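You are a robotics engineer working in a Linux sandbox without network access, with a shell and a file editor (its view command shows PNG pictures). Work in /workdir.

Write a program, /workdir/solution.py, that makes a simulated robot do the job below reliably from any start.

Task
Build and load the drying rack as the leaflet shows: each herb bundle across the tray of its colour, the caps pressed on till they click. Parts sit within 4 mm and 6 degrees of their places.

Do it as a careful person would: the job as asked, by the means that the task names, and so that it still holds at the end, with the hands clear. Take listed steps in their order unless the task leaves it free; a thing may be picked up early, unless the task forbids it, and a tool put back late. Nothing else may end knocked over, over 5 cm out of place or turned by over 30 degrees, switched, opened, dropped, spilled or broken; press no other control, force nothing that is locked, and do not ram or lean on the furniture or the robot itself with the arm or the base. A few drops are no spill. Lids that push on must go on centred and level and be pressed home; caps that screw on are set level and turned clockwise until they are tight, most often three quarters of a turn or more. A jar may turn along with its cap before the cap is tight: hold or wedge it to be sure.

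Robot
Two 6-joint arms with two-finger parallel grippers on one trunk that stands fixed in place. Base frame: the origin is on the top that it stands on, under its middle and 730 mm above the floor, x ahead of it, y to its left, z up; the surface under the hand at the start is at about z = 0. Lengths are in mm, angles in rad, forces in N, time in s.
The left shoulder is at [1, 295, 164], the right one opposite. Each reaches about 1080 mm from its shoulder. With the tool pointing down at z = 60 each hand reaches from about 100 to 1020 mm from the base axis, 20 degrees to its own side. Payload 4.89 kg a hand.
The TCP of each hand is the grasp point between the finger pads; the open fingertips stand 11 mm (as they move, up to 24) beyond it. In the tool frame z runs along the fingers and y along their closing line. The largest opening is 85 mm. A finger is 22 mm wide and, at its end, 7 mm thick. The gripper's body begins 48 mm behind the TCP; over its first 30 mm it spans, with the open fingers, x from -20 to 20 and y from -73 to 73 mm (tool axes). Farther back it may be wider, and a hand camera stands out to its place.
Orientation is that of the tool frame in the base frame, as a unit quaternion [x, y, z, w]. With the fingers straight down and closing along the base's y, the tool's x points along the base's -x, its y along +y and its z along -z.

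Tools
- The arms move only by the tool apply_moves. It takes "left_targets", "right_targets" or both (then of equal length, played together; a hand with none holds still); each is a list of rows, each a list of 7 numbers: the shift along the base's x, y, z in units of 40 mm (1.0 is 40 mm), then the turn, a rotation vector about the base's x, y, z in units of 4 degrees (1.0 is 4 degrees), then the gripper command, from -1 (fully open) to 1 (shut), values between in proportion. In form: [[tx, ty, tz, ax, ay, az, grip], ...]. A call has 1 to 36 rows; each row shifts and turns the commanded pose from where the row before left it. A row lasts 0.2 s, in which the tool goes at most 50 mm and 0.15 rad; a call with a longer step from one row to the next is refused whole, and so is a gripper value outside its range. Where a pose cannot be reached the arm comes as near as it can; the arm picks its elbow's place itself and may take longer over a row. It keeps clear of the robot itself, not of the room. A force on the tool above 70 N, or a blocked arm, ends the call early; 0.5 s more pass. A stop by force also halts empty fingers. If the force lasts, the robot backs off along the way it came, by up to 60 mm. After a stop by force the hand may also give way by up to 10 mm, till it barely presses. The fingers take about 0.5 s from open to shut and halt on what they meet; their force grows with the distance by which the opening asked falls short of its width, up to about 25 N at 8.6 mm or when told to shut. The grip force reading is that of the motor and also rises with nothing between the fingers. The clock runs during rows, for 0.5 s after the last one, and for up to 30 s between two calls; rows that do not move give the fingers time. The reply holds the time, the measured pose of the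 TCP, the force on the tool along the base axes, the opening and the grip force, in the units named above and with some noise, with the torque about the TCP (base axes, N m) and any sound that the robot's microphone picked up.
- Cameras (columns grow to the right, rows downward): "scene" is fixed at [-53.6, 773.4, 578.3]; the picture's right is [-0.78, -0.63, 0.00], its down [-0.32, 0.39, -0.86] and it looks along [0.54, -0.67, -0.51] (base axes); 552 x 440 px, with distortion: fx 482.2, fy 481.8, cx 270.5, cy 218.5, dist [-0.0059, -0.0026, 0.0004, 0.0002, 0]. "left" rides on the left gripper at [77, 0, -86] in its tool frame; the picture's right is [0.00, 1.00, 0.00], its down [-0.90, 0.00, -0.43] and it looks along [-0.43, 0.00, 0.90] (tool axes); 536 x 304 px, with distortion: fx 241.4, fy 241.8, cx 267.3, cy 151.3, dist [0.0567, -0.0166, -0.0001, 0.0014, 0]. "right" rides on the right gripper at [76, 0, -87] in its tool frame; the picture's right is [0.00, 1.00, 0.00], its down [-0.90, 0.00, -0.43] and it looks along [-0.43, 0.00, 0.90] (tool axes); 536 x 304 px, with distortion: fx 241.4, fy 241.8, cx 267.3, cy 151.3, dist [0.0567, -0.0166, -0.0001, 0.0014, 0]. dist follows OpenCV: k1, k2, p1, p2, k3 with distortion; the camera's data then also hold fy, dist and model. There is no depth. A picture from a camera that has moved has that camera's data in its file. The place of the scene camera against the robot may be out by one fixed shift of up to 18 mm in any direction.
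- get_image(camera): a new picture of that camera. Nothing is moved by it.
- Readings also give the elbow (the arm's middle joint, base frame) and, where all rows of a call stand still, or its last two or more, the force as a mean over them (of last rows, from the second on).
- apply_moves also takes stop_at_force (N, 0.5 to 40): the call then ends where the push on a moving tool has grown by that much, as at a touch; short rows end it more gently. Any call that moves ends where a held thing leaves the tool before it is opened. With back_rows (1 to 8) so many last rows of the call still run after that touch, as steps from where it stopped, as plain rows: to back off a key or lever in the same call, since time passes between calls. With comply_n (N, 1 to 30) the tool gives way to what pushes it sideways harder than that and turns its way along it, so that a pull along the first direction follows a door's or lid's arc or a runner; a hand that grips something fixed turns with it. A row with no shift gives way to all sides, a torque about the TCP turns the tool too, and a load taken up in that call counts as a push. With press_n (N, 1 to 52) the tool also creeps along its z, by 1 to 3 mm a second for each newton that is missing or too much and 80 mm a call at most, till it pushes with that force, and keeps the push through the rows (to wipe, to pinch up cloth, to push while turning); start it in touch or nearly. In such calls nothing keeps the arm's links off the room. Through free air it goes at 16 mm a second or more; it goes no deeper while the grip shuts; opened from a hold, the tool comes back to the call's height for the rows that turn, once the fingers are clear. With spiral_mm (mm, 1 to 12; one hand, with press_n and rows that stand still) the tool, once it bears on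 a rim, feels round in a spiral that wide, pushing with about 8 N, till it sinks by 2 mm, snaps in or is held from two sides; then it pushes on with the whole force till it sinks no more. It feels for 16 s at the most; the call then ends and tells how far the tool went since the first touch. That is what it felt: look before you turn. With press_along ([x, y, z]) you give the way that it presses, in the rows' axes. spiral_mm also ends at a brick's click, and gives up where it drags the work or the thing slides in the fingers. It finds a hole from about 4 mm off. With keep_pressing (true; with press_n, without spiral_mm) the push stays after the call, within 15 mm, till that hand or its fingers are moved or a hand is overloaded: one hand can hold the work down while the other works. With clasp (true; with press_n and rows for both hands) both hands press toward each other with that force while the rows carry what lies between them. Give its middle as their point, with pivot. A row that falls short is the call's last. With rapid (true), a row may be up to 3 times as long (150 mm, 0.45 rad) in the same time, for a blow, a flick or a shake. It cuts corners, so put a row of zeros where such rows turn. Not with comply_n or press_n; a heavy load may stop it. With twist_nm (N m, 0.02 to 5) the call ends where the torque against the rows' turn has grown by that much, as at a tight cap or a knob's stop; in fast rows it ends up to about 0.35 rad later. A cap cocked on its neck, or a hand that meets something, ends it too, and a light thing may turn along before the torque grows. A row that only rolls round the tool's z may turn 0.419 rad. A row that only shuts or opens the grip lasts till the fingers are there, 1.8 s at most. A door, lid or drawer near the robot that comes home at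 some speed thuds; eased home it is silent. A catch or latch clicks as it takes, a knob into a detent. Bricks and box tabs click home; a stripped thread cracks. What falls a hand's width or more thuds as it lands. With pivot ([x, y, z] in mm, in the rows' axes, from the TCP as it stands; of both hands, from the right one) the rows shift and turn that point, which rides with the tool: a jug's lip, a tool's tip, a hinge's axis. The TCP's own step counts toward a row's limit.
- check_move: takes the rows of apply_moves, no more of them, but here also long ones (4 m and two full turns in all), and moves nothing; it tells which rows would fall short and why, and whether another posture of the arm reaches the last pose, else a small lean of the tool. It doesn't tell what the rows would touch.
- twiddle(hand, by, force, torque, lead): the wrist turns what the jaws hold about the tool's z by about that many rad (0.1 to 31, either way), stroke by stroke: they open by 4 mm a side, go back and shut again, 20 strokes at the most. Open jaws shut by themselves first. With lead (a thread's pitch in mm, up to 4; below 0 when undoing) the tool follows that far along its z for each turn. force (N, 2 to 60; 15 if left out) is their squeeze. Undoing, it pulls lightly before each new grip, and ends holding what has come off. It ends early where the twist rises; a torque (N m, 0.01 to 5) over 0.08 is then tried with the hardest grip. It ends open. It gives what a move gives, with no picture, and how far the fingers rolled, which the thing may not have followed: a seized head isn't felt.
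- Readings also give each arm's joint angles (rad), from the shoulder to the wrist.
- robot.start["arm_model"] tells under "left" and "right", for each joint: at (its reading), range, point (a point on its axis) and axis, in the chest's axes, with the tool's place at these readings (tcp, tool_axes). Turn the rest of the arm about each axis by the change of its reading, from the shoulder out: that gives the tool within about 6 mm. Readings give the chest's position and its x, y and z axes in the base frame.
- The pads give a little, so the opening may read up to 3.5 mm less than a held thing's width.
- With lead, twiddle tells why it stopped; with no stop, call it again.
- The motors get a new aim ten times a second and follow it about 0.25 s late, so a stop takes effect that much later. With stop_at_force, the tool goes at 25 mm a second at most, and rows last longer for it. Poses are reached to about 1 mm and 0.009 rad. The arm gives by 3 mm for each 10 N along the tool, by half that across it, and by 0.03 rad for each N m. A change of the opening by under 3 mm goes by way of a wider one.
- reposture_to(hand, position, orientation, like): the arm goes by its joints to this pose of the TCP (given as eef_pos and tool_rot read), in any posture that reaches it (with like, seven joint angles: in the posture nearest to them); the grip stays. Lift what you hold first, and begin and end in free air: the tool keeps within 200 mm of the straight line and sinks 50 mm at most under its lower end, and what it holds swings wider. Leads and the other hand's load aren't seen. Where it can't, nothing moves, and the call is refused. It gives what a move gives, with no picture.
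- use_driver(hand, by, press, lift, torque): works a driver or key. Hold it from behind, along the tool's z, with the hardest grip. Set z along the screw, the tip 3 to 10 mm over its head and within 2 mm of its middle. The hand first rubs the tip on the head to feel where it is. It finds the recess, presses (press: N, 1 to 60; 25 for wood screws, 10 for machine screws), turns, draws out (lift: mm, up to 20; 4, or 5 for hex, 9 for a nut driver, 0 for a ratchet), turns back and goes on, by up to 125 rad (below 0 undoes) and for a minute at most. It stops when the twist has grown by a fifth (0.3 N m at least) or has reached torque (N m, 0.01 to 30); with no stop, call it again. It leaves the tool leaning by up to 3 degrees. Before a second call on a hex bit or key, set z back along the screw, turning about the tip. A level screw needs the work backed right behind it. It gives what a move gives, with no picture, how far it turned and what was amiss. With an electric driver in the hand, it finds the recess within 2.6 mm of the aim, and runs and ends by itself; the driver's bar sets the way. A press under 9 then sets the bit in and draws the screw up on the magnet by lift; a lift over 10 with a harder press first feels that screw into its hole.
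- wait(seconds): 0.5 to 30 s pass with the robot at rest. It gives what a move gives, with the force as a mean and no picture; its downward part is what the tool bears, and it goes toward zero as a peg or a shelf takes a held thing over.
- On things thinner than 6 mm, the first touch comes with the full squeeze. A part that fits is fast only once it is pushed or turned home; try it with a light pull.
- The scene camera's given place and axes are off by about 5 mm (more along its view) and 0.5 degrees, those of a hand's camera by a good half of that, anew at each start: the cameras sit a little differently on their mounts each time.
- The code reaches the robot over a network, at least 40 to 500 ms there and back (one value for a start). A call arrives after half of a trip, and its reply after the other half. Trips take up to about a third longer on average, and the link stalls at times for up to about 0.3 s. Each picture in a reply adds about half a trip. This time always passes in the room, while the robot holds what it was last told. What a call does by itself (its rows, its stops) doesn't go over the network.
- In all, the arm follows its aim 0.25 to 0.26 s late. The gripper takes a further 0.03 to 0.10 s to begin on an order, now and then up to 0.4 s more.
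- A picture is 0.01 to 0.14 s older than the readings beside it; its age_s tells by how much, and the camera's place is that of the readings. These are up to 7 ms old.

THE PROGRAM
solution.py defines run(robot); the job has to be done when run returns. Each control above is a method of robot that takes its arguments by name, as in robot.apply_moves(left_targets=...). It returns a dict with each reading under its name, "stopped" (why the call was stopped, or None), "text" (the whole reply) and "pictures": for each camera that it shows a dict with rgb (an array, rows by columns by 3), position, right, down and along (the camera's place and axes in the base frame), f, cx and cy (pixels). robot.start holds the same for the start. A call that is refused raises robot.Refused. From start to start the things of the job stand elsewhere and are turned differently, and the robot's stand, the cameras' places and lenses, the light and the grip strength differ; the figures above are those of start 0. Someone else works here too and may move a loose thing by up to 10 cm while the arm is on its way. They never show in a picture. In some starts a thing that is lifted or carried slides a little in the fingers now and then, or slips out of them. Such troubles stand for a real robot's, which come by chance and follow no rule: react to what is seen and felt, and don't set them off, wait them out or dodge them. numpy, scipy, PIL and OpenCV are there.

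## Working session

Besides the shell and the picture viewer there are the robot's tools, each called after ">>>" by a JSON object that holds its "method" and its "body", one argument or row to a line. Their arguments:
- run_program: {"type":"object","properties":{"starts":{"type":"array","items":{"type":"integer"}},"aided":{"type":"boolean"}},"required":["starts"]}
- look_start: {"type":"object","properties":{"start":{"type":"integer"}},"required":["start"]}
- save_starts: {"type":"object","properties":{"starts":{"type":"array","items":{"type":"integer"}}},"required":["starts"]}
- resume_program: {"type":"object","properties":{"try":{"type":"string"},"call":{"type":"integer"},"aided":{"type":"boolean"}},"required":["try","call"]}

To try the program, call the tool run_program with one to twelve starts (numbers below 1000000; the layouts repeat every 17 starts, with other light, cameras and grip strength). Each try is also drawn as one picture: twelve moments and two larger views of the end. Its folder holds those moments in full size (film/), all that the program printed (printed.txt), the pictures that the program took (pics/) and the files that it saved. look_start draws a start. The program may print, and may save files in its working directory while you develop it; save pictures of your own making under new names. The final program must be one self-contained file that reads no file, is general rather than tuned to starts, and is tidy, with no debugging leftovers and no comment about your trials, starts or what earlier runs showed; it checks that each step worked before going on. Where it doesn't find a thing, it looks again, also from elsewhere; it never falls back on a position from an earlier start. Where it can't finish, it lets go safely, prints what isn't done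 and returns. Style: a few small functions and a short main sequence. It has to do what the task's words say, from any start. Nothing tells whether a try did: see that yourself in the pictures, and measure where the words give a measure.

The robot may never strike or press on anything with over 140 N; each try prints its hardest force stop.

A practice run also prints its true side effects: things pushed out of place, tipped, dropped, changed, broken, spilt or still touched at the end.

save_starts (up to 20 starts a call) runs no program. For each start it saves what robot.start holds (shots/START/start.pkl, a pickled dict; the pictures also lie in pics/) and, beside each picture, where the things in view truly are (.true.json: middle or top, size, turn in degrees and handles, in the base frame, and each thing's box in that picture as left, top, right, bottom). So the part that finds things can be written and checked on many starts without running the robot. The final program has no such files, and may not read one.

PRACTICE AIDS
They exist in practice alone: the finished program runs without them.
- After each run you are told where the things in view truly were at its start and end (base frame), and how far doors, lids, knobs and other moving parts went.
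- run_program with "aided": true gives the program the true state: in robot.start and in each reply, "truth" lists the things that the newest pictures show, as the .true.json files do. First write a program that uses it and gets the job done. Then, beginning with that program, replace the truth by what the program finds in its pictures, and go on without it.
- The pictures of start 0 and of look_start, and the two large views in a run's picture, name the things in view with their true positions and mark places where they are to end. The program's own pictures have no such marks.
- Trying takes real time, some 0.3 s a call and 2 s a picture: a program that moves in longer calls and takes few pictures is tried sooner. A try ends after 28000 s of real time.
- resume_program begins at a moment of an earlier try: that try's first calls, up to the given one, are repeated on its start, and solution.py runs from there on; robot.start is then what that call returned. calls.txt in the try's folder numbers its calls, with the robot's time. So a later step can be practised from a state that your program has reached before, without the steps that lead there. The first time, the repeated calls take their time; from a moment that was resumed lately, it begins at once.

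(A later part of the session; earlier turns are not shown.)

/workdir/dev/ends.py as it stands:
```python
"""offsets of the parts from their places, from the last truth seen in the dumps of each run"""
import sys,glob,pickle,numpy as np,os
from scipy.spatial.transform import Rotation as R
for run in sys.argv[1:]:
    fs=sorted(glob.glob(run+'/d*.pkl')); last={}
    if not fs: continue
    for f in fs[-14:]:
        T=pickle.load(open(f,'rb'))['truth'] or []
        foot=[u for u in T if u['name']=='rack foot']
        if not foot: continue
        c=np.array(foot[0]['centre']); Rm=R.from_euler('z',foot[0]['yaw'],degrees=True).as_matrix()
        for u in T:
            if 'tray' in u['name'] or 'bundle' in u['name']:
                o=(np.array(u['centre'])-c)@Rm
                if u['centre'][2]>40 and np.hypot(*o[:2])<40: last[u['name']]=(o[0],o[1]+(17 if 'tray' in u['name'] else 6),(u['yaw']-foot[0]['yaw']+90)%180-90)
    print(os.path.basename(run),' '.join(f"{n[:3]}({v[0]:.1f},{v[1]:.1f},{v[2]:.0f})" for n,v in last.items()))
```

>>> {"method": "run_program", "body": {
  "starts": [31,30,18,19,38,25,27,28,23,32,17,33],
  "aided": true
}}

```text
start 31: the program ran to its end; ended at 1211 s after 631 calls; force stops 0; side effects: none; picture: runs/022_start31/film.png
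truly, at the start (base frame, mm): rack foot middle [406.0, -63.0, 16.0], turned 173.0 degrees; ladder side middle [438.0, 137.0, 121.0], turned -90.0 degrees; top rail middle [559.0, 334.0, 6.0], turned 87.0 degrees; ladder side middle [438.0, 73.0, 121.0], turned -90.0 degrees; top rail middle [327.0, 321.0, 6.0], turned 94.0 degrees; mint bundle middle [592.0, -358.0, 9.0], turned -8.0 degrees; yellow drying tray middle [193.0, 226.0, 12.0], turned 136.0 degrees; chamomile bundle middle [499.0, -316.0, 9.0], turned -87.0 degrees; red drying tray middle [234.0, -516.0, 12.0], turned 127.0 degrees; rose bundle middle [379.0, -223.0, 9.0], turned -112.0 degrees; purple drying tray middle [199.0, -125.0, 12.0], turned 1.0 degrees; lavender bundle middle [483.0, -436.0, 9.0], turned 180.0 degrees; drying sign middle [438.0, 203.0, 54.0], turned 0.0 degrees; dowel cap middle [437.0, 35.0, 9.0], turned -103.0 degrees; dowel cap middle [503.0, -503.0, 9.0], turned -159.0 degrees; dowel cap middle [447.0, -200.0, 9.0], turned 148.0 degrees
truly, at the end (base frame, mm): rack foot middle [406.0, -66.0, 16.0], turned 173.0 degrees; ladder side middle [335.0, -58.0, 121.0], turned -7.0 degrees; top rail middle [410.0, -32.0, 219.0], turned 173.0 degrees; ladder side middle [476.0, -75.0, 121.0], turned -7.0 degrees; top rail middle [401.0, -99.0, 219.0], turned 173.0 degrees; green drying tray middle [408.0, -49.0, 58.0], turned 173.0 degrees; mint bundle middle [407.0, -60.0, 59.0], turned 172.0 degrees; yellow drying tray middle [408.0, -49.0, 100.0], turned 173.0 degrees; red drying tray middle [408.0, -50.0, 142.0], turned 173.0 degrees; rose bundle middle [408.0, -61.0, 143.0], turned -7.0 degrees; purple drying tray middle [409.0, -49.0, 184.0], turned 173.0 degrees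; lavender bundle middle [407.0, -62.0, 185.0], turned 172.0 degrees; drying sign middle [402.0, -100.0, 246.0], turned 173.0 degrees; dowel cap middle [339.0, -24.0, 234.0], turned -44.0 degrees; dowel cap middle [472.0, -108.0, 234.0], turned -162.0 degrees; dowel cap middle [480.0, -41.0, 234.0], turned 163.0 degrees
The rack is built and loaded.

start 30: the program ran to its end; ended at 1353 s after 750 calls; force stops 0; side effects: none; picture: runs/022_start30/film.png
truly, at the start (base frame, mm): rack foot middle [418.0, -70.0, 16.0], turned -178.0 degrees; ladder side middle [438.0, 137.0, 121.0], turned -90.0 degrees; top rail middle [581.0, 332.0, 6.0], turned 132.0 degrees; ladder side middle [438.0, 73.0, 121.0], turned -90.0 degrees; top rail middle [463.0, 368.0, 6.0], turned 95.0 degrees; green drying tray middle [202.0, -170.0, 12.0], turned 138.0 degrees; mint bundle middle [688.0, -444.0, 9.0], turned 107.0 degrees; yellow drying tray middle [241.0, 332.0, 12.0], turned 85.0 degrees; chamomile bundle middle [406.0, -394.0, 9.0], turned 20.0 degrees; red drying tray middle [239.0, -508.0, 12.0], turned -127.0 degrees; rose bundle middle [418.0, -306.0, 9.0], turned 19.0 degrees; purple drying tray middle [268.0, 109.0, 12.0], turned -89.0 degrees; lavender bundle middle [495.0, -553.0, 9.0], turned -157.0 degrees; drying sign middle [438.0, 203.0, 54.0], turned 0.0 degrees; dowel cap middle [613.0, -343.0, 9.0], turned 164.0 degrees; dowel cap middle [457.0, -245.0, 9.0], turned -178.0 degrees
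truly, at the end (base frame, mm): rack foot middle [418.0, -71.0, 16.0], turned -178.0 degrees; ladder side middle [347.0, -74.0, 121.0], turned -177.0 degrees; top rail middle [417.0, -38.0, 219.0], turned -178.0 degrees; ladder side middle [489.0, -68.0, 121.0], turned -178.0 degrees; top rail middle [420.0, -105.0, 219.0], turned -178.0 degrees; green drying tray middle [417.0, -54.0, 58.0], turned -178.0 degrees; yellow drying tray middle [419.0, -54.0, 100.0], turned -177.0 degrees; red drying tray middle [416.0, -55.0, 142.0], turned -177.0 degrees; rose bundle middle [417.0, -67.0, 143.0], turned 2.0 degrees; purple drying tray middle [419.0, -55.0, 184.0], turned -178.0 degrees; lavender bundle middle [420.0, -66.0, 185.0], turned -177.0 degrees; drying sign middle [421.0, -106.0, 246.0], turned -177.0 degrees; dowel cap middle [349.0, -108.0, 234.0], turned 117.0 degrees; dowel cap middle [488.0, -34.0, 234.0], turned 130.0 degrees; dowel cap middle [490.0, -102.0, 234.0], turned -62.0 degrees; dowel cap middle [346.0, -40.0, 234.0], turned 57.0 degrees
Trying again: the red tray is not where it was
The rack is built and loaded.

start 18: the program ran to its end; ended at 1092 s after 691 calls; force stops 0; side effects: none; picture: runs/022_start18/film.png
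truly, at the start (base frame, mm): rack foot middle [374.0, -103.0, 16.0], turned -74.0 degrees; ladder side middle [438.0, 137.0, 121.0], turned -90.0 degrees; top rail middle [398.0, 321.0, 6.0], turned 82.0 degrees; ladder side middle [438.0, 73.0, 121.0], turned -90.0 degrees; top rail middle [545.0, 297.0, 6.0], turned 162.0 degrees; green drying tray middle [213.0, -250.0, 12.0], turned -90.0 degrees; mint bundle middle [445.0, -451.0, 9.0], turned -103.0 degrees; yellow drying tray middle [234.0, 214.0, 12.0], turned 57.0 degrees; chamomile bundle middle [481.0, -308.0, 9.0], turned -108.0 degrees; red drying tray middle [232.0, -484.0, 12.0], turned 14.0 degrees; rose bundle middle [325.0, -311.0, 9.0], turned 94.0 degrees; purple drying tray middle [173.0, -4.0, 12.0], turned -138.0 degrees; lavender bundle middle [560.0, -558.0, 9.0], turned -64.0 degrees; drying sign middle [438.0, 203.0, 54.0], turned 0.0 degrees; dowel cap middle [529.0, -465.0, 9.0], turned 122.0 degrees; dowel cap middle [362.0, -463.0, 9.0], turned -136.0 degrees
truly, at the end (base frame, mm): rack foot middle [375.0, -102.0, 16.0], turned -74.0 degrees; ladder side middle [395.0, -171.0, 121.0], turned -75.0 degrees; top rail middle [408.0, -93.0, 219.0], turned 106.0 degrees; ladder side middle [357.0, -34.0, 121.0], turned -75.0 degrees; top rail middle [343.0, -112.0, 219.0], turned 106.0 degrees; green drying tray middle [359.0, -107.0, 58.0], turned -75.0 degrees; yellow drying tray middle [359.0, -107.0, 100.0], turned -75.0 degrees; red drying tray middle [360.0, -108.0, 142.0], turned -75.0 degrees; purple drying tray middle [359.0, -106.0, 184.0], turned -74.0 degrees; lavender bundle middle [370.0, -104.0, 185.0], turned 105.0 degrees; drying sign middle [408.0, -93.0,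 246.0], turned -74.0 degrees; dowel cap middle [428.0, -162.0, 234.0], turned 125.0 degrees; dowel cap middle [362.0, -180.0, 234.0], turned -133.0 degrees; dowel cap middle [324.0, -43.0, 234.0], turned -70.0 degrees; dowel cap middle [390.0, -25.0, 234.0], turned -58.0 degrees
Trying again: the fingers did not get the cap
The rack is built and loaded.

start 19: the program ran to its end; ended at 1346 s after 703 calls; force stops 0; side effects: none; picture: runs/022_start19/film.png
truly, at the start (base frame, mm): rack foot middle [384.0, 33.0, 16.0], turned -95.0 degrees; ladder side middle [438.0, 237.0, 121.0], turned -90.0 degrees; top rail middle [390.0, 415.0, 6.0], turned -93.0 degrees; ladder side middle [438.0, 173.0, 121.0], turned -90.0 degrees; top rail middle [516.0, 466.0, 6.0], turned 89.0 degrees; green drying tray middle [214.0, -151.0, 12.0], turned -95.0 degrees; mint bundle middle [449.0, -484.0, 9.0], turned 170.0 degrees; yellow drying tray middle [238.0, 270.0, 12.0], turned 48.0 degrees; chamomile bundle middle [471.0, -173.0, 9.0], turned -97.0 degrees; red drying tray middle [226.0, -378.0, 12.0], turned 85.0 degrees; rose bundle middle [410.0, -386.0, 9.0], turned -100.0 degrees; purple drying tray middle [172.0, 44.0, 12.0], turned 115.0 degrees; lavender bundle middle [398.0, -205.0, 9.0], turned -70.0 degrees; drying sign middle [438.0, 303.0, 54.0], turned 0.0 degrees; dowel cap middle [681.0, -262.0, 9.0], turned -32.0 degrees; dowel cap middle [526.0, -183.0, 9.0], turned -54.0 degrees
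truly, at the end (base frame, mm): rack foot middle [386.0, 33.0, 16.0], turned -95.0 degrees; ladder side middle [381.0, -38.0, 121.0], turned -94.0 degrees; top rail middle [420.0, 29.0, 219.0], turned -94.0 degrees; ladder side middle [392.0, 103.0, 121.0], turned -95.0 degrees; top rail middle [352.0, 35.0, 219.0], turned 86.0 degrees; green drying tray middle [369.0, 34.0, 58.0], turned -94.0 degrees; yellow drying tray middle [370.0, 34.0, 100.0], turned -94.0 degrees; red drying tray middle [370.0, 32.0, 142.0], turned -94.0 degrees; purple drying tray middle [371.0, 33.0, 184.0], turned -94.0 degrees; lavender bundle middle [383.0, 32.0, 185.0], turned -94.0 degrees; drying sign middle [421.0, 28.0, 246.0], turned -94.0 degrees; dowel cap middle [358.0, 106.0, 234.0], turned -70.0 degrees; dowel cap middle [347.0, -36.0, 234.0], turned -68.0 degrees; dowel cap middle [426.0, 100.0, 234.0], turned 38.0 degrees; dowel cap middle [415.0, -41.0, 234.0], turned -155.0 degrees
Trying again: the cap is not where it was
Trying again: the green tray is not where it was
The rack is built and loaded.

start 38: the program ran to its end; ended at 1256 s after 782 calls; force stops 0; side effects: none; picture: runs/022_start38/film.png
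truly, at the start (base frame, mm): rack foot middle [397.0, 29.0, 16.0], turned -87.0 degrees; ladder side middle [438.0, 237.0, 121.0], turned -90.0 degrees; top rail middle [489.0, 348.0, 6.0], turned 4.0 degrees; ladder side middle [438.0, 173.0, 121.0], turned -90.0 degrees; top rail middle [473.0, 454.0, 6.0], turned -134.0 degrees; green drying tray middle [148.0, -208.0, 12.0], turned 41.0 degrees; mint bundle middle [537.0, -257.0, 9.0], turned -176.0 degrees; yellow drying tray middle [275.0, 438.0, 12.0], turned 134.0 degrees; chamomile bundle middle [479.0, -160.0, 9.0], turned -100.0 degrees; red drying tray middle [215.0, -426.0, 12.0], turned 132.0 degrees; purple drying tray middle [169.0, 157.0, 12.0], turned -43.0 degrees; drying sign middle [438.0, 303.0, 54.0], turned 0.0 degrees; dowel cap middle [613.0, -284.0, 9.0], turned -6.0 degrees; dowel cap middle [518.0, -351.0, 9.0], turned 50.0 degrees; dowel cap middle [428.0, -114.0, 9.0], turned -102.0 degrees; dowel cap middle [565.0, -459.0, 9.0], turned -17.0 degrees
truly, at the end (base frame, mm): rack foot middle [399.0, 29.0, 16.0], turned -87.0 degrees; ladder side middle [404.0, -42.0, 121.0], turned -87.0 degrees; top rail middle [366.0, 26.0, 219.0], turned 94.0 degrees; ladder side middle [396.0, 100.0, 121.0], turned -87.0 degrees; top rail middle [434.0, 30.0, 219.0], turned -87.0 degrees; green drying tray middle [383.0, 28.0, 58.0], turned -86.0 degrees; yellow drying tray middle [382.0, 27.0, 100.0], turned -87.0 degrees; red drying tray middle [384.0, 28.0, 142.0], turned -87.0 degrees; purple drying tray middle [384.0, 28.0, 184.0], turned -87.0 degrees; lavender bundle middle [395.0, 29.0, 185.0], turned 93.0 degrees; drying sign middle [434.0, 30.0, 246.0], turned -87.0 degrees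; dowel cap middle [430.0, 101.0, 234.0], turned 50.0 degrees; dowel cap middle [362.0, 97.0, 234.0], turned 64.0 degrees; dowel cap middle [370.0, -44.0, 234.0], turned -108.0 degrees; dowel cap middle [438.0, -40.0, 234.0], turned -24.0 degrees
Trying again: the fingers did not get the cap
The rack is built and loaded.

start 25: the program ran to its end; ended at 1126 s after 684 calls; force stops 0; side effects: none; picture: runs/022_start25/film.png
truly, at the start (base frame, mm): rack foot middle [393.0, 45.0, 16.0], turned 1.0 degrees; ladder side middle [438.0, 237.0, 121.0], turned -90.0 degrees; top rail middle [349.0, 402.0, 6.0], turned -95.0 degrees; ladder side middle [438.0, 173.0, 121.0], turned -90.0 degrees; top rail middle [493.0, 425.0, 6.0], turned 114.0 degrees; green drying tray middle [179.0, -28.0, 12.0], turned 107.0 degrees; mint bundle middle [348.0, -336.0, 9.0], turned -96.0 degrees; yellow drying tray middle [216.0, 467.0, 12.0], turned -58.0 degrees; chamomile bundle middle [438.0, -188.0, 9.0], turned -111.0 degrees; red drying tray middle [209.0, -275.0, 12.0], turned -59.0 degrees; rose bundle middle [451.0, -71.0, 9.0], turned 32.0 degrees; purple drying tray middle [270.0, 207.0, 12.0], turned -91.0 degrees; lavender bundle middle [436.0, -333.0, 9.0], turned -78.0 degrees; drying sign middle [438.0, 303.0, 54.0], turned 0.0 degrees; dowel cap middle [657.0, -286.0, 9.0], turned -109.0 degrees; dowel cap middle [542.0, -341.0, 9.0], turned 168.0 degrees
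truly, at the end (base frame, mm): rack foot middle [393.0, 49.0, 16.0], turned 1.0 degrees; ladder side middle [464.0, 51.0, 121.0], turned -179.0 degrees; top rail middle [392.0, 82.0, 219.0], turned -179.0 degrees; ladder side middle [322.0, 47.0, 121.0], turned -179.0 degrees; top rail middle [394.0, 15.0, 219.0], turned -179.0 degrees; green drying tray middle [394.0, 31.0, 58.0], turned 2.0 degrees; mint bundle middle [394.0, 43.0, 59.0], turned -178.0 degrees; yellow drying tray middle [394.0, 32.0, 100.0], turned 1.0 degrees; chamomile bundle middle [394.0, 44.0, 101.0], turned 1.0 degrees; red drying tray middle [392.0, 32.0, 142.0], turned 1.0 degrees; rose bundle middle [392.0, 46.0, 143.0], turned 2.0 degrees; purple drying tray middle [393.0, 33.0, 184.0], turned 2.0 degrees; lavender bundle middle [393.0, 45.0, 185.0], turned 2.0 degrees; drying sign middle [391.0, 83.0, 246.0], turned 2.0 degrees; dowel cap middle [323.0, 14.0, 236.0], turned -105.0 degrees; dowel cap middle [463.0, 85.0, 234.0], turned 159.0 degrees
The rack is built and loaded.

start 27: the program ran to its end; ended at 1218 s after 699 calls; force stops 0; side effects: none; picture: runs/022_start27/film.png
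truly, at the start (base frame, mm): rack foot middle [335.0, 6.0, 16.0], turned -23.0 degrees; ladder side middle [438.0, 237.0, 121.0], turned -90.0 degrees; top rail middle [345.0, 447.0, 6.0], turned 175.0 degrees; ladder side middle [438.0, 173.0, 121.0], turned -90.0 degrees; top rail middle [592.0, 410.0, 6.0], turned 97.0 degrees; green drying tray middle [158.0, -218.0, 12.0], turned -93.0 degrees; mint bundle middle [448.0, -345.0, 9.0], turned -85.0 degrees; yellow drying tray middle [227.0, 344.0, 12.0], turned 178.0 degrees; chamomile bundle middle [473.0, -197.0, 9.0], turned 128.0 degrees; red drying tray middle [271.0, -474.0, 12.0], turned -91.0 degrees; rose bundle middle [584.0, -328.0, 9.0], turned 110.0 degrees; purple drying tray middle [228.0, 175.0, 12.0], turned 175.0 degrees; lavender bundle middle [312.0, -169.0, 9.0], turned -122.0 degrees; drying sign middle [438.0, 303.0, 54.0], turned 0.0 degrees; dowel cap middle [476.0, -78.0, 9.0], turned -163.0 degrees; dowel cap middle [480.0, 20.0, 9.0], turned 60.0 degrees
truly, at the end (base frame, mm): rack foot middle [336.0, 8.0, 16.0], turned -23.0 degrees; ladder side middle [402.0, -19.0, 121.0], turned -22.0 degrees; top rail middle [323.0, -22.0, 219.0], turned 157.0 degrees; ladder side middle [271.0, 36.0, 121.0], turned -23.0 degrees; top rail middle [350.0, 40.0, 219.0], turned 158.0 degrees; green drying tray middle [330.0, -9.0, 58.0], turned -23.0 degrees; mint bundle middle [336.0, 1.0, 59.0], turned 158.0 degrees; yellow drying tray middle [331.0, -8.0, 100.0], turned -22.0 degrees; chamomile bundle middle [335.0, 4.0, 101.0], turned -22.0 degrees; red drying tray middle [330.0, -7.0, 142.0], turned -22.0 degrees; rose bundle middle [334.0, 5.0, 143.0], turned 158.0 degrees; purple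 drying tray middle [331.0, -9.0, 184.0], turned -23.0 degrees; lavender bundle middle [334.0, 2.0, 185.0], turned 158.0 degrees; drying sign middle [349.0, 40.0, 246.0], turned -23.0 degrees; dowel cap middle [258.0, 4.0, 234.0], turned -124.0 degrees; dowel cap middle [389.0, -50.0, 234.0], turned 50.0 degrees
Trying again: the fingers did not get the cap
The rack is built and loaded.

start 28: the program ran to its end; ended at 2716 s after 1607 calls; force stops 0; side effects: none; picture: runs/022_start28/film.png
truly, at the start (base frame, mm): rack foot middle [374.0, -62.0, 16.0], turned 172.0 degrees; ladder side middle [438.0, 137.0, 121.0], turned -90.0 degrees; top rail middle [300.0, 399.0, 6.0], turned -150.0 degrees; ladder side middle [438.0, 73.0, 121.0], turned -90.0 degrees; top rail middle [501.0, 306.0, 6.0], turned -51.0 degrees; green drying tray middle [224.0, -276.0, 12.0], turned -129.0 degrees; mint bundle middle [478.0, -590.0, 9.0], turned 72.0 degrees; yellow drying tray middle [264.0, 239.0, 12.0], turned 175.0 degrees; chamomile bundle middle [396.0, -294.0, 9.0], turned -170.0 degrees; red drying tray middle [209.0, -549.0, 12.0], turned 70.0 degrees; rose bundle middle [657.0, -414.0, 9.0], turned -152.0 degrees; purple drying tray middle [242.0, 92.0, 12.0], turned -178.0 degrees; lavender bundle middle [420.0, -467.0, 9.0], turned -74.0 degrees; drying sign middle [438.0, 203.0, 54.0], turned 0.0 degrees; dowel cap middle [482.0, -199.0, 9.0], turned 0.0 degrees; dowel cap middle [668.0, -323.0, 9.0], turned 51.0 degrees
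truly, at the end (base frame, mm): rack foot middle [374.0, -62.0, 16.0], turned 172.0 degrees; ladder side middle [304.0, -51.0, 121.0], turned -8.0 degrees; top rail middle [324.0, -151.0, 211.0], turned 111.0 degrees; ladder side middle [417.0, -72.0, 56.0], turned -5.0 degrees; top rail middle [395.0, -103.0, 75.0], turned -100.0 degrees; green drying tray middle [224.0, -276.0, 12.0], turned -129.0 degrees; mint bundle middle [478.0, -590.0, 9.0], turned 72.0 degrees; yellow drying tray middle [264.0, 239.0, 12.0], turned 175.0 degrees; chamomile bundle middle [396.0, -294.0, 9.0], turned -170.0 degrees; red drying tray middle [209.0, -549.0, 12.0], turned 70.0 degrees; rose bundle middle [657.0, -414.0, 9.0], turned -152.0 degrees; purple drying tray middle [242.0, 92.0, 12.0], turned -178.0 degrees; lavender bundle middle [420.0, -467.0, 9.0], turned -74.0 degrees; drying sign middle [438.0, 203.0, 54.0], turned 0.0 degrees; dowel cap middle [482.0, -199.0, 9.0], turned 0.0 degrees; dowel cap middle [668.0, -323.0, 9.0], turned 51.0 degrees
Trying again: the fingers did not get the top rail
Trying again: the top rail does not go in
Trying again: the top rail is not on its seat
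Trying again: the top rail is out of reach
Trying again: the top rail is not on its seat
Trying again: the top rail is out of reach
Trying again: the top rail is out of reach
Not finished, because the top rail was not found. Not in place: green tray, yellow tray, red tray, purple tray, mint bundle, chamomile bundle, rose bundle, lavender bundle, top rail, top rail, cap, cap, cap, cap, sign.

start 23: the program ran to its end; ended at 1148 s after 672 calls; force stops 0; side effects: none; picture: runs/022_start23/film.png
truly, at the start (base frame, mm): rack foot middle [429.0, -95.0, 16.0], turned 85.0 degrees; ladder side middle [438.0, 137.0, 121.0], turned -90.0 degrees; top rail middle [424.0, 329.0, 6.0], turned -103.0 degrees; ladder side middle [438.0, 73.0, 121.0], turned -90.0 degrees; top rail middle [592.0, 357.0, 6.0], turned 103.0 degrees; green drying tray middle [166.0, -199.0, 12.0], turned 81.0 degrees; mint bundle middle [347.0, -324.0, 9.0], turned 94.0 degrees; yellow drying tray middle [251.0, 374.0, 12.0], turned 52.0 degrees; chamomile bundle middle [425.0, -426.0, 9.0], turned -172.0 degrees; purple drying tray middle [207.0, 49.0, 12.0], turned -139.0 degrees; lavender bundle middle [561.0, -538.0, 9.0], turned 74.0 degrees; drying sign middle [438.0, 203.0, 54.0], turned 0.0 degrees; dowel cap middle [299.0, -209.0, 9.0], turned -121.0 degrees; dowel cap middle [563.0, -327.0, 9.0], turned 24.0 degrees; dowel cap middle [507.0, -317.0, 9.0], turned -33.0 degrees; rack leaflet middle [633.0, -9.0, 133.0], turned -90.0 degrees
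truly, at the end (base frame, mm): rack foot middle [406.0, -99.0, 16.0], turned 161.0 degrees; ladder side middle [339.0, -76.0, 121.0], turned -19.0 degrees; top rail middle [395.0, -131.0, 219.0], turned -19.0 degrees; ladder side middle [473.0, -122.0, 121.0], turned -19.0 degrees; top rail middle [417.0, -66.0, 219.0], turned 161.0 degrees; green drying tray middle [412.0, -83.0, 58.0], turned 161.0 degrees; yellow drying tray middle [412.0, -82.0, 100.0], turned 161.0 degrees; red drying tray middle [412.0, -83.0, 142.0], turned 161.0 degrees; rose bundle middle [408.0, -94.0, 143.0], turned 161.0 degrees; purple drying tray middle [412.0, -83.0, 184.0], turned 161.0 degrees; lavender bundle middle [408.0, -94.0, 185.0], turned -19.0 degrees; drying sign middle [396.0, -131.0, 246.0], turned 161.0 degrees; dowel cap middle [484.0, -90.0, 234.0], turned -125.0 degrees; dowel cap middle [350.0, -44.0, 234.0], turned -29.0 degrees; dowel cap middle [462.0, -154.0, 234.0], turned 33.0 degrees; dowel cap middle [328.0, -108.0, 234.0], turned -42.0 degrees
The rack is built and loaded.

start 32: the program ran to its end; ended at 1380 s after 708 calls; force stops 0; side effects: none; picture: runs/022_start32/film.png
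truly, at the start (base frame, mm): rack foot middle [408.0, -76.0, 16.0], turned 82.0 degrees; ladder side middle [438.0, 137.0, 121.0], turned -90.0 degrees; top rail middle [193.0, 131.0, 6.0], turned -176.0 degrees; ladder side middle [438.0, 73.0, 121.0], turned -90.0 degrees; top rail middle [511.0, 343.0, 6.0], turned 166.0 degrees; green drying tray middle [240.0, -246.0, 12.0], turned -87.0 degrees; mint bundle middle [323.0, -397.0, 9.0], turned -83.0 degrees; yellow drying tray middle [189.0, 274.0, 12.0], turned -39.0 degrees; chamomile bundle middle [449.0, -305.0, 9.0], turned -99.0 degrees; red drying tray middle [259.0, -540.0, 12.0], turned 167.0 degrees; rose bundle middle [388.0, -295.0, 9.0], turned -90.0 degrees; purple drying tray middle [205.0, -13.0, 12.0], turned 32.0 degrees; lavender bundle middle [418.0, -543.0, 9.0], turned -134.0 degrees; drying sign middle [438.0, 203.0, 54.0], turned 0.0 degrees; dowel cap middle [443.0, -215.0, 9.0], turned -30.0 degrees; dowel cap middle [589.0, -381.0, 9.0], turned 77.0 degrees
truly, at the end (base frame, mm): rack foot middle [384.0, -78.0, 16.0], turned 158.0 degrees; ladder side middle [318.0, -51.0, 121.0], turned -22.0 degrees; top rail middle [398.0, -46.0, 219.0], turned 158.0 degrees; ladder side middle [450.0, -104.0, 121.0], turned -22.0 degrees; top rail middle [371.0, -109.0, 219.0], turned 158.0 degrees; green drying tray middle [392.0, -62.0, 58.0], turned 158.0 degrees; mint bundle middle [389.0, -73.0, 59.0], turned -22.0 degrees; yellow drying tray middle [391.0, -62.0, 100.0], turned 158.0 degrees; chamomile bundle middle [386.0, -73.0, 101.0], turned 158.0 degrees; red drying tray middle [391.0, -64.0, 142.0], turned 158.0 degrees; rose bundle middle [388.0, -75.0, 143.0], turned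 -22.0 degrees; purple drying tray middle [390.0, -63.0, 184.0], turned 158.0 degrees; lavender bundle middle [385.0, -74.0, 185.0], turned 159.0 degrees; drying sign middle [371.0, -110.0, 246.0], turned 158.0 degrees; dowel cap middle [463.0, -73.0, 234.0], turned 5.0 degrees; dowel cap middle [306.0, -83.0, 234.0], turned 63.0 degrees
The rack is built and loaded.

start 17: the program ran to its end; ended at 1221 s after 713 calls; force stops 0; side effects: none; picture: runs/022_start17/film.png
truly, at the start (base frame, mm): rack foot middle [437.0, -48.0, 16.0], turned 75.0 degrees; ladder side middle [438.0, 187.0, 121.0], turned -90.0 degrees; top rail middle [377.0, 424.0, 6.0], turned -94.0 degrees; ladder side middle [438.0, 123.0, 121.0], turned -90.0 degrees; top rail middle [619.0, 372.0, 6.0], turned -136.0 degrees; green drying tray middle [256.0, -213.0, 12.0], turned -171.0 degrees; mint bundle middle [454.0, -323.0, 9.0], turned 164.0 degrees; yellow drying tray middle [250.0, 349.0, 12.0], turned -171.0 degrees; chamomile bundle middle [628.0, -336.0, 9.0], turned 23.0 degrees; rose bundle middle [410.0, -223.0, 9.0], turned 111.0 degrees; purple drying tray middle [197.0, -36.0, 12.0], turned -158.0 degrees; lavender bundle middle [565.0, -459.0, 9.0], turned -166.0 degrees; drying sign middle [438.0, 253.0, 54.0], turned 0.0 degrees; dowel cap middle [479.0, -263.0, 9.0], turned -155.0 degrees; dowel cap middle [326.0, -99.0, 9.0], turned -72.0 degrees; dowel cap middle [484.0, -448.0, 9.0], turned 36.0 degrees
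truly, at the end (base frame, mm): rack foot middle [411.0, -25.0, 16.0], turned -7.0 degrees; ladder side middle [481.0, -33.0, 121.0], turned -7.0 degrees; top rail middle [415.0, 8.0, 219.0], turned -7.0 degrees; ladder side middle [341.0, -17.0, 121.0], turned -7.0 degrees; top rail middle [407.0, -59.0, 219.0], turned 173.0 degrees; green drying tray middle [410.0, -42.0, 58.0], turned -7.0 degrees; mint bundle middle [411.0, -31.0, 59.0], turned -7.0 degrees; yellow drying tray middle [409.0, -43.0, 100.0], turned -7.0 degrees; chamomile bundle middle [410.0, -32.0, 101.0], turned -7.0 degrees; red drying tray middle [409.0, -42.0, 142.0], turned -7.0 degrees; purple drying tray middle [410.0, -42.0, 184.0], turned -7.0 degrees; lavender bundle middle [410.0, -31.0, 185.0], turned -7.0 degrees; drying sign middle [416.0, 8.0, 246.0], turned -7.0 degrees; dowel cap middle [485.0, 1.0, 234.0], turned -158.0 degrees; dowel cap middle [477.0, -67.0, 234.0], turned -9.0 degrees; dowel cap middle [345.0, 17.0, 234.0], turned 50.0 degrees
Trying again: the foot is not where it was
The rack is built and loaded.

start 33: the program ran to its end; ended at 1238 s after 628 calls; force stops 0; side effects: none; picture: runs/022_start33/film.png
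truly, at the start (base frame, mm): rack foot middle [427.0, -24.0, 16.0], turned 91.0 degrees; ladder side middle [438.0, 187.0, 121.0], turned -90.0 degrees; top rail middle [514.0, 349.0, 6.0], turned 150.0 degrees; ladder side middle [438.0, 123.0, 121.0], turned -90.0 degrees; top rail middle [346.0, 373.0, 6.0], turned -48.0 degrees; green drying tray middle [241.0, -221.0, 12.0], turned 26.0 degrees; mint bundle middle [479.0, -368.0, 9.0], turned -89.0 degrees; yellow drying tray middle [280.0, 202.0, 12.0], turned -93.0 degrees; chamomile bundle middle [461.0, -228.0, 9.0], turned 106.0 degrees; red drying tray middle [203.0, -437.0, 12.0], turned 74.0 degrees; rose bundle middle [382.0, -240.0, 9.0], turned -85.0 degrees; purple drying tray middle [208.0, 1.0, 12.0], turned -80.0 degrees; lavender bundle middle [384.0, -457.0, 9.0], turned -72.0 degrees; drying sign middle [438.0, 253.0, 54.0], turned 0.0 degrees; dowel cap middle [407.0, -376.0, 9.0], turned -91.0 degrees; dowel cap middle [310.0, -444.0, 9.0], turned 73.0 degrees
truly, at the end (base frame, mm): rack foot middle [403.0, -24.0, 16.0], turned 167.0 degrees; ladder side middle [333.0, -9.0, 121.0], turned -13.0 degrees; top rail middle [410.0, 9.0, 219.0], turned 168.0 degrees; ladder side middle [472.0, -40.0, 121.0], turned -13.0 degrees; top rail middle [395.0, -58.0, 219.0], turned -12.0 degrees; green drying tray middle [408.0, -7.0, 58.0], turned 167.0 degrees; mint bundle middle [405.0, -19.0, 59.0], turned -13.0 degrees; yellow drying tray middle [406.0, -8.0, 100.0], turned 167.0 degrees; chamomile bundle middle [402.0, -19.0, 101.0], turned 167.0 degrees; red drying tray middle [407.0, -8.0, 142.0], turned 167.0 degrees; purple drying tray middle [406.0, -8.0, 184.0], turned 168.0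 degrees; lavender bundle middle [404.0, -18.0, 185.0], turned -12.0 degrees; drying sign middle [394.0, -58.0, 246.0], turned 168.0 degrees; dowel cap middle [479.0, -7.0, 234.0], turned -124.0 degrees; dowel cap middle [341.0, 24.0, 234.0], turned 56.0 degrees; dowel cap middle [326.0, -42.0, 234.0], turned 33.0 degrees
The rack is built and loaded.
```

```bash
cd /workdir/runs; python3 ../dev/ends.py 022_*; grep -A200 "STATE .*mount_cap" 022_start25/log.txt | grep -B200 -m1 "load_tray_green" | cut -c1-200 | head -60; grep -n "heard" 022_start25/log.txt | cut -c1-200 | head -20
```

```text
022_start17 gre(1.1,0.0,0) min(0.7,0.0,0) yel(0.2,-1.1,0) cha(-0.1,-1.1,0) red(0.1,-0.1,0) ros(-0.3,-0.1,0) pur(1.1,0.0,0) lav(-0.3,-0.1,0)
022_start18 gre(0.4,0.2,-1) min(0.5,0.6,-1) yel(0.4,0.2,-1) cha(0.5,0.6,-2) red(1.6,0.9,-1) ros(2.3,3.3,0) pur(-0.6,0.5,0) lav(0.5,0.6,-1)
022_start19 gre(0.5,-0.0,1) min(-0.6,0.9,0) yel(0.4,1.0,1) cha(0.4,1.0,0) red(2.4,1.1,1) ros(1.4,1.1,0) pur(1.3,2.1,1) lav(0.3,3.0,1)
022_start23 gre(-0.5,-0.1,0) min(-0.9,-0.6,0) yel(-0.1,-1.0,0) cha(-1.2,0.3,-1) red(-1.4,-0.4,0) ros(-0.3,0.6,0) pur(-0.5,-0.1,0) lav(-0.3,0.6,0)
022_start25 gre(0.7,-1.0,1) min(0.9,-0.0,1) yel(0.7,-0.0,0) cha(0.9,1.0,0) red(-1.3,0.0,0) ros(-1.1,3.0,1) pur(-1.3,1.0,1) lav(-0.1,2.0,1)
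022_start27 gre(1.1,-1.0,0) min(2.7,-0.4,1) yel(1.6,0.3,1) cha(0.6,1.9,1) red(0.3,0.8,1) ros(-0.7,2.5,1) pur(2.0,-0.6,0) lav(0.5,-0.3,1)
022_start28 
022_start30 gre(0.4,-0.0,0) min(0.8,-0.0,0) yel(-1.6,0.0,1) cha(-4.2,0.1,0) red(1.4,0.9,1) ros(0.9,2.0,0) pur(-1.6,1.0,0) lav(-2.2,1.1,1)
022_start31 gre(0.1,-0.1,0) min(-0.3,-0.1,-1) yel(0.1,-0.1,0) cha(-1.1,-1.2,0) red(-0.0,0.9,0) ros(-1.4,0.8,0) pur(-0.9,-0.2,0) lav(-0.5,1.9,-1)
022_start32 gre(-1.4,-0.8,0) min(-2.8,-0.5,0) yel(-0.5,-0.5,0) cha(0.0,0.6,0) red(-1.2,1.4,0) ros(-2.6,1.7,0) pur(0.1,0.8,0) lav(0.6,1.9,1)
022_start33 gre(-1.0,-0.7,0) min(-0.8,0.7,0) yel(0.7,0.7,0) cha(2.1,1.4,0) red(-0.3,0.5,0) ros(-0.6,-0.3,-1) pur(-0.3,0.5,1) lav(0.4,-0.1,1)
022_start38 gre(0.2,1.0,1) min(0.6,-1.0,1) yel(1.1,-0.1,0) cha(1.6,-1.1,1) red(0.2,2.0,0) ros(2.7,-0.1,1) pur(0.2,2.0,0) lav(-0.2,2.0,0)
[154 280s] STATE 154_mount_cap
[159 298s]   find cap 1 OK [0.93, 0.71] 0.48 [ 462.5 -430.9   -0.   168.5] err [-0.5  1.1  0. ] yaw 24.5 tilt 0/0 d009_find
[170 311s]   grasp cap right [  0.    0.   27.5  -0.    0.  180. ] w 17.6
[175 321s]   rack 0.51 [-1.8  0.7 -0.1] err [-1.7  0.7  0. ] yaw 0.5 tilt 0/0 
[175 321s]   load 0.49 [ 0.7 -0.  -1.2  0.  -0.  -0. ] err [-221.7  418.1  248.1] yaw 13.6 tilt 0/0 w 17.6 d010_load
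[178 326s]   touch 3 True [ -71.6   34.8  225.4 -179.9   -0.1   -0.2] [-0.5  0.1  1. ] 17.6
[179 327s]    reply: heard: snap
[179 327s]   touch 6 True [ -71.3   35.   224.3 -179.9   -0.1   -0.2] [-0.4 -0.5 -1.8] 17.6
[181 330s] STATE 181_mount_cap
[185 339s]   find cap 1 OK [0.94, 0.75] 0.56 [ 541.6 -340.     0.   -27. ] err [-0.4  1.  -0. ] yaw -15.0 tilt 0/0 d011_find
[193 349s]   grasp cap right [   0.     0.    27.5 -150.     0.  -180. ] w 17.6
[198 358s]   rack 0.46 [ 0.2  1.1 -0.4] err [-1.5  1.7  0. ] yaw 0.1 tilt 0/0 
[198 358s]   load 0.59 [ 0.1  0.2 -0.5  0.  -0.1  0. ] err [-1.3  0.5 -0.8] yaw -14.6 tilt 0/1 w 17.6 d012_load
[203 365s]   touch 3 True [ 70.6  33.7 225.4 -29.7  -0.1   0.5] [ 0.7 -0.1  0.4] 17.6
[204 366s]   touch 6 True [ 70.9  33.9 224.5 -29.7  -0.1   0.5] [-0.6  0.3 -0.6] 17.6
[205 367s]    reply: heard: snap
[205 367s]   touch 10 True [ 72.   34.1 221.6 -29.6  -0.2   0.4] [ 0.7 -0.5 -0.7] 17.6
[207 370s] STATE 207_mount_cap
[211 377s]   find cap 1 OK [0.9, 0.75] 0.54 [ 656.2 -285.2    0.   -70.9] err [-0.8  0.8  0. ] yaw 38.1 tilt 0/0 d013_find
[220 389s]   grasp cap right [   0.     0.    27.5 -120.     0.  -180. ] w 17.6
[226 398s]   rack 0.54 [-0.3 -0.7  0.2] err [-1.8  1.   0. ] yaw 0.3 tilt 0/0 
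[226 398s]   load 0.53 [-0.1  0.  -0.6 -0.  -0.1  0.2] err [-1.2  0.4 -0.9] yaw 38.9 tilt 0/0 w 17.6 d014_load
[228 402s]   touch 3 True [-70.8 -34.2 225.3 -59.9  -0.   -0.2] [ 0.3 -1.1  1.2] 17.6
[229 403s]   touch 6 True [-70.6 -34.7 224.9 -59.9  -0.   -0.2] [-0.5  0.9 -0.3] 17.6
[230 404s]   touch 10 True [-70.4 -34.2 221.  -59.9  -0.   -0.2] [0.1 1.1 1.4] 17.6
[231 405s]    reply: heard: snap
[238 416s]   touch0 8 True [-0.1  0.2  9. ] [-0.1 -0.7  0.9] 0.0
[239 417s]   touch0 14 True [0.8 0.2 8.9] [-0.9 -1.3  0.4] 0.0
[241 420s]   pressed cap []
[241 420s] STATE 241_mount_cap
[245 429s]   find cap 1 OK [0.85, 0.79] 0.57 [ 372.6 -417.5    0.    -2.2] err [  51.6 -495.5 -225. ] yaw 20.8 tilt 0/0 d015_find
[256 442s]   grasp cap right [ -2.4   4.2  29.3 120.   12.  180. ] w 18.0
[263 454s]   rack 0.46 [0.4 0.1 0.1] err [-1.4  1.1  0. ] yaw 0.4 tilt 0/0 
[263 454s]   load 0.47 [-0.2  0.4 -0.4 -0.   0.1  0.2] err [ -0.5 -67.6  23.3] yaw 82.3 tilt 0/0 w 18.0 d016_load
[267 460s]   touch 3 True [ 72.2 -34.7 225.8  60.   -0.   -0.3] [0.6 0.3 0.5] 18.0
[268 461s]   touch 6 True [ 71.9 -34.8 225.2  60.   -0.   -0.3] [-0.7  0.7  0. ] 17.6
[269 462s]    reply: heard: snap
[269 462s]   touch 10 True [ 71.3 -35.1 221.4  60.1   0.1  -0.4] [-0.2 -0.2 -1.2] 17.6
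[271 465s] STATE 271_load_tray_green
61:[179 327s]    reply: heard: snap
70:[205 367s]    reply: heard: snap
80:[231 405s]    reply: heard: snap
91:[269 462s]    reply: heard: snap
```

```bash
cd /workdir/runs; for s in 18 38 27; do echo == $s; grep -B4 -A8 "did not get the cap" 022_start$s/log.txt | cut -c1-200; done; echo; grep -v "touch 3 True" 022_start28/log.txt | sed -n 18,90p | cut -c1-240
```

```text
== 18
[155 271s]   touch 6 True [ -0.  -33.8 213.2 179.8  -0.   -0.2] [0.1 0.7 0.3] 19.9
[157 274s] STATE 157_clear_round_rack
[157 274s] STATE 157_mount_cap
[163 293s]   find cap 1 OK [0.79, 0.75] 0.71 [ 587.1 -383.7    0.  -108.3] err [58.1 81.3  0. ] yaw -50.3 tilt 0/0 d009_find
[174 307s] PRINT Trying again: the fingers did not get the cap
[203 348s]   rack 0.69 [-0.2  0.8  0.1] err [0.3 0.5 0. ] yaw 0.8 tilt 0/0 d010_rack
[203 348s]   find cap 8 NO [-0.02, 1.0] 0.3 [ 587.1 -383.7    0.  -108.3] err [58.1 81.3  0. ] yaw -50.3 tilt 0/0 
[203 348s]   find cap 8 OK [0.78, 1.0] 0.9 [ 585.5 -441.5    0.  -175.3] err [56.5 23.5  0. ] yaw 62.7 tilt 0/0 
[208 364s]   find cap 1 OK [0.75, 0.71] 0.75 [ 586.1 -441.6    0.  -175.2] err [57.1 23.4  0. ] yaw 62.8 tilt 0/0 d011_find
[216 375s]   grasp cap right [  0.    0.   27.5 -90.    0.  180. ] w 18.0
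[223 385s]   rack 0.68 [ 0.   0.8 -0.2] err [ 1.1  0.7 -0. ] yaw 0.6 tilt 0/0 
[223 385s]   load 0.59 [-0.1  0.5 -0.2  0.   0.   0.2] err [ 26.5 437.4 249.1] yaw -28.1 tilt 0/0 w 18.0 d012_load
[226 389s]    reply: heard: snap
== 38
[172 286s]   touch 6 True [  0.2 -34.  211.4   0.3   0.2  -0.2] [ 0.   0.5 -0.6] 20.1
[174 288s] STATE 174_clear_round_rack
[174 288s] STATE 174_mount_cap
[179 305s]   find cap 1 OK [0.84, 0.75] 0.64 [ 613.3 -281.6    0.    73.7] err [ 0.3  2.4 -0. ] yaw 79.7 tilt 0/0 d009_find
[190 319s] PRINT Trying again: the fingers did not get the cap
[219 359s]   rack 0.6 [-0.7  0.1 -0.1] err [ 0.8  0.4 -0. ] yaw -0.0 tilt 0/0 d010_rack
[219 359s]   find cap 8 NO [-0.02, 1.0] 0.12 [ 613.3 -281.6    0.    73.7] err [64.3 63.4 -0. ] yaw 84.7 tilt 0/0 
[219 359s]   find cap 8 OK [0.66, 1.0] 0.73 [ 549.  -344.1    0.    62.2] err [ 0.   0.9 -0. ] yaw 73.2 tilt 0/0 
[224 377s]   find cap 1 OK [0.62, 0.75] 0.66 [ 548.4 -344.6    0.    62. ] err [-0.6  0.4 -0. ] yaw 73.0 tilt 0/0 d011_find
[231 386s]   grasp cap right [  0.    0.   27.5 -30.    0.  180. ] w 17.9
[237 397s]   rack 0.53 [-0.6  0.2  0.2] err [ 1.  1. -0.] yaw 0.2 tilt 0/0 
[237 397s]   load 0.67 [ 0.2 -0.2  0.1  0.  -0.3 -0.2] err [ 0.   0.7 -0.5] yaw 72.9 tilt 0/1 w 17.9 d012_load
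[240 401s]   touch 3 True [ -72.9   34.1  226.1 -149.9   -0.    -0. ] [-0.6  0.   0.5] 17.9
== 27
[228 413s]    reply: heard: snap
[228 413s]   touch 6 True [-70.9 -33.8 225.1  -0.1  -0.2  -0.1] [-0.4 -0.4 -0.6] 17.4
[230 416s] STATE 230_mount_cap
[235 428s]   find cap 1 OK [0.68, 0.5] 0.77 [480.7  19.9   0.  134.1] err [ 0.7 -0.1  0. ] yaw 74.1 tilt 0/0 d015_find
[242 440s] PRINT Trying again: the fingers did not get the cap
[271 482s]   rack 0.68 [-0.6 -0.4  0.4] err [-0.2  0.3  0. ] yaw 0.5 tilt 0/0 d016_rack
[271 482s]   find cap 8 NO [-0.02, 1.0] 0.2 [480.7  19.9   0.  134.1] err [-25.3  56.9   0. ] yaw 77.1 tilt 0/0 
[271 482s]   find cap 8 OK [0.65, 1.0] 0.88 [505.7 -37.2   0.  -75.6] err [-0.3 -0.2  0. ] yaw 47.4 tilt 0/0 
[276 499s]   find cap 1 OK [0.86, 0.62] 0.81 [506.3 -36.8   0.  -76. ] err [0.3 0.2 0. ] yaw 47.0 tilt 0/0 d017_find
[281 507s]   grasp cap right [   3.5    3.5   29.3 -135.   -12.  -180. ] w 18.3
[286 514s]   rack 0.75 [ 0.4  0.1 -0.2] err [0.3 0.3 0. ] yaw 0.2 tilt 0/0 
[286 514s]   load 0.62 [-0.9 -0.9  0.2 -0.   1.  -1. ] err [ 0.6  0.  -0. ] yaw 47.7 tilt 1/0 w 18.3 d018_load
[291 522s]    reply: heard: snap

[58 121s] survey [array([ 1.2, -1.8, -0.8,  0.2,  0. , -0.3]), array([-0.3, -0.9, -1.1,  0.1,  0.2,  0.1])] [374.4 -62.    0.  171.7   0.    0. ] err [ 0.4 -0.  -0. ] yaw -0.3 tilt 0/0
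[58 121s] STATE 58_place_foot
[58 121s] STATE 58_clear_round_rack
[58 121s] STATE 58_mount_ladderside
[61 131s]   find ladder side 1 OK  0.78 [438.4  73.4   6.   90. ] err [ 0.4  0.4 -0.5] yaw -0.0 tilt 0/0 d001_find
[68 142s]   grasp ladder side right [  0.    0.  206.5 -90.    0.  180. ] w 10.0
[74 156s]   rack 0.79 [-0.5 -0.6 -0. ] err [ 1.   0.5 -0. ] yaw -0.3 tilt 0/0 
[74 156s]   load 0.84 [-0.9  0.5 -5.9 -0.1  0.1  0.1] err [ 1.  -0.3 -0.7] yaw -0.5 tilt 0/0 w 10.2 d002_load
[77 161s]   touch 6 True [-71.6  -0.9   5.2  -0.2   0.1  -0.1] [-0.6 -0.3  0.2] 10.2
[79 164s] STATE 79_mount_ladderside
[84 177s]   find ladder side 1 OK  0.73 [437.  136.5   6.   90.1] err [-1.  -0.5 -0.5] yaw 0.1 tilt 0/0 d003_find
[92 189s]   grasp ladder side left [  0.    0.  206.5 -90.    0.  180. ] w 9.6
[98 198s]   rack 0.64 [1.8 1.5 0.4] err [-1.  -0.7 -0. ] yaw 0.1 tilt 0/0 
[98 198s]   load 0.81 [ 0.  -0.3 -1.3 -0.1  0.1 -0.3] err [-0.4 -2.  -1.3] yaw -0.4 tilt 1/1 w 9.6 d004_load
[118 224s]   touch 6 True [69.7  0.4  4.6 -0.   0.2  0.2] [-0.1  0.1 -0.3] 10.0
[120 227s] STATE 120_clear_round_rack
[120 227s] STATE 120_mount_toprail
[124 238s]   find top rail 1 OK [0.91, 1.0] 0.72 [ 300.   398.1    0.  -149.8] err [-0.  -0.9  0. ] yaw 0.2 tilt 0/0 d005_find
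[130 248s]   touch0 5 True [1.5 0.4 9.3] [0.  0.5 1.4] 33.9
[131 250s] PRINT Trying again: the fingers did not get the top rail
[162 297s]   rack 0.77 [-1.3 -0.7 -0.1] err [ 0.3 -0.2 -0. ] yaw 0.0 tilt 0/0 d006_rack
[166 309s]   find top rail 1 OK [0.5, 1.0] 0.42 [ 296.1  409.7    0.  -150.8] err [-61.9 -35.3   0. ] yaw 0.2 tilt 0/0 d007_find
[171 318s]   grasp top rail left [-11.7   0.   28.4  -0.  -30.  180. ] w 19.7
[176 329s]   rack 0.62 [-0.1  0.1 -0.2] err [ 0.4 -0.2 -0. ] yaw -0.2 tilt 0/0 
[176 329s]   load 0.38 [ 0.3  0.2 -0.2 -0.  -0.8  0. ] err [-71.4  10.4  -0.4] yaw -0.2 tilt 1/0 w 19.7 d008_load
[181 337s]   touch 3 False [  0.6  34.9 204.3   0.    0.1   0.2] [-0.3 -0.1  1.5] 19.7
[181 337s] PRINT Trying again: the top rail does not go in
[182 340s]   touch 8 False [  0.3  34.1 233.3   0.   -0.    0.2] [-0.2 -0.4 -0.1] 19.7
[281 499s]   FALLEN top rail True [356.1 442.8   0.   29.4   0.    0. ] err [ 0.1 -0.2  0. ] yaw 0.4 tilt 0/0 agree 0.84 [('ladder side', [377.0, -60.0, 122.0], 39)]
[281 499s]   rack 0.5 [ 2.5  0.  -0.4] err [-2.1  0.1 -0. ] yaw -0.5 tilt 0/0 d013_rack
[284 509s]   find top rail 1 OK [0.94, 1.0] 0.73 [356.2 442.7   0.   29.4] err [ 0.2 -0.3  0. ] yaw 0.4 tilt 0/0 d014_find
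[290 519s]   grasp top rail left [  0.   0.  26. 180.   0. 180.] w 20.0
[297 532s]   rack 0.48 [ 2.4 -0.1  0.7] err [-4.5  0.5 -0. ] yaw 0.2 tilt 0/0 
[297 532s]   load 0.89 [ 1.6 -0.5 -3.  -0.   0.2 -0.1] err [ 1.5 -0.7 -1.3] yaw 0.3 tilt 0/0 w 20.0 d015_load
[300 538s]   touch 6 True [   0.3   33.6  206.1 -179.9    0.4    0.3] [-1.6 -0.5  2.5] 20.0
[311 554s] PRINT Trying again: the top rail is not on its seat
[401 690s]   FALLEN top rail False  [('top rail', [363.0, -94.0, 213.0], 7), ('ladder side', [377.0, -60.0, 122.0], 39)]
[401 690s]   rack 0.48 [-0.4  0.2 -0.2] err [-4.1  0.2 -0. ] yaw -0.1 tilt 0/0 d020_rack
[460 780s]   FALLEN top rail False  [('top rail', [363.0, -94.0, 213.0], 7), ('ladder side', [377.0, -60.0, 122.0], 39)]
[460 780s]   find top rail 8 OK [0.43, 0.69] 0.42 [464.5 -50.2  -0.   82.4] err [ 101.5   43.8 -207. ] yaw -89.6 tilt 0/7 
[519 865s]   FALLEN top rail False  [('top rail', [336.0, -141.0, 212.0], 8), ('ladder side', [377.0, -60.0, 122.0], 39)]
[519 865s] PRINT Trying again: the top rail is out of reach
[607 1001s]   FALLEN top rail False  [('top rail', [333.0, -143.0, 212.0], 8), ('ladder side', [377.0, -60.0, 122.0], 39)]
[607 1001s]   rack 0.46 [-0.6  0.4 -0.1] err [-3.6 -0.2 -0. ] yaw -0.1 tilt 0/0 d033_rack
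[666 1087s]   FALLEN top rail False  [('top rail', [333.0, -143.0, 212.0], 8), ('ladder side', [377.0, -60.0, 122.0], 39)]
[666 1087s]   find top rail 8 NO  0.42  
[679 1117s]   find top rail 4 NO  0.34  
[766 1249s]   FALLEN top rail False  [('top rail', [333.0, -143.0, 212.0], 8), ('ladder side', [378.0, -64.0, 122.0], 39)]
[766 1249s]   find top rail 8 NO  0.41  
[779 1279s]   find top rail 4 NO  0.34  
[866 1414s]   FALLEN top rail False  [('top rail', [325.0, -150.0, 211.0], 8), ('ladder side', [417.0, -72.0, 56.0], 70)]
[866 1414s]   find top rail 8 NO  0.33  
[879 1445s]   find top rail 4 NO  0.35  
[966 1575s]   FALLEN top rail False  [('top rail', [325.0, -150.0, 211.0], 8), ('ladder side', [417.0, -72.0, 56.0], 70)]
[966 1575s]   find top rail 8 NO  0.34  
[979 1605s]   find top rail 4 NO  0.67  
[984 1618s]   find top rail 1 OK [0.97, 1.0] 0.83 [501.  305.1   0.  128.6] err [-0.  -0.9  0. ] yaw -0.4 tilt 0/0 d050_find
[991 1629s]   grasp top rail left [  0.   0.  26.  -0.   0. 180.] w 19.9
[998 1641s]   rack 0.62 [-4.1  1.  -0.4] err [ 0.4 -1.8 -0. ] yaw -0.6 tilt 0/0 
[998 1641s]   load 0.79 [-0.8  0.4 -1.  -0.1  0.3  0. ] err [ 0.4 -0.5 -0.7] yaw -0.1 tilt 0/0 w 19.9 d051_load
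[1004 1650s]   touch 6 False [ -0.8  35.2 198.3   0.1   0.    0.4] [-0.1 -0.3  3.9] 19.9
[1014 1670s] PRINT Trying again: the top rail is not on its seat
[1104 1811s]   FALLEN top rail True [ 399.9 -102.8   80.5 -100.2   -1.4  149.9] err [1.9 0.6 0.3] yaw -0.2 tilt 150/20 agree 0.76 [('top rail', [324.0, -151.0, 211.0], 11), ('ladder side', [417.0, -72.0, 56.0], 70), ('top rail', [395.0, -10
[1163 1898s]   FALLEN top rail False  [('top rail', [324.0, -151.0, 211.0], 11), ('ladder side', [417.0, -72.0, 56.0], 70), ('top rail', [395.0, -103.0, 75.0], 20)]
[1163 1898s]   rack 0.55 [ 0.1 -1.2  0.6] err [ 0.5 -0.7 -0. ] yaw -0.0 tilt 0/0 d060_rack
[1222 1988s]   FALLEN top rail True [419.1 -53.5  67.2  -7.3  19.3 152.3] err [ 22.   46.9 -12.8] yaw -87.3 tilt 147/20 agree 0.45 [('top rail', [324.0, -151.0, 211.0], 11), ('ladder side', [417.0, -72.0, 56.0], 70), ('top rail', [395.0, -1
[1222 1988s] PRINT Trying again: the top rail is out of reach
[1249 2033s]   rack 0.54 [ 0.1 -0.  -0.1] err [ 0.4 -0.6 -0. ] yaw -0.1 tilt 0/0 d065_rack
[1249 2033s]   find top rail 8 NO  0.49  
[1264 2069s]   find top rail 4 NO  0.47  
[1290 2109s]   find top rail 8 NO  0.42  
[1305 2142s]   find top rail 4 NO  0.49  
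[1331 2185s]   find top rail 8 NO  0.51  
```

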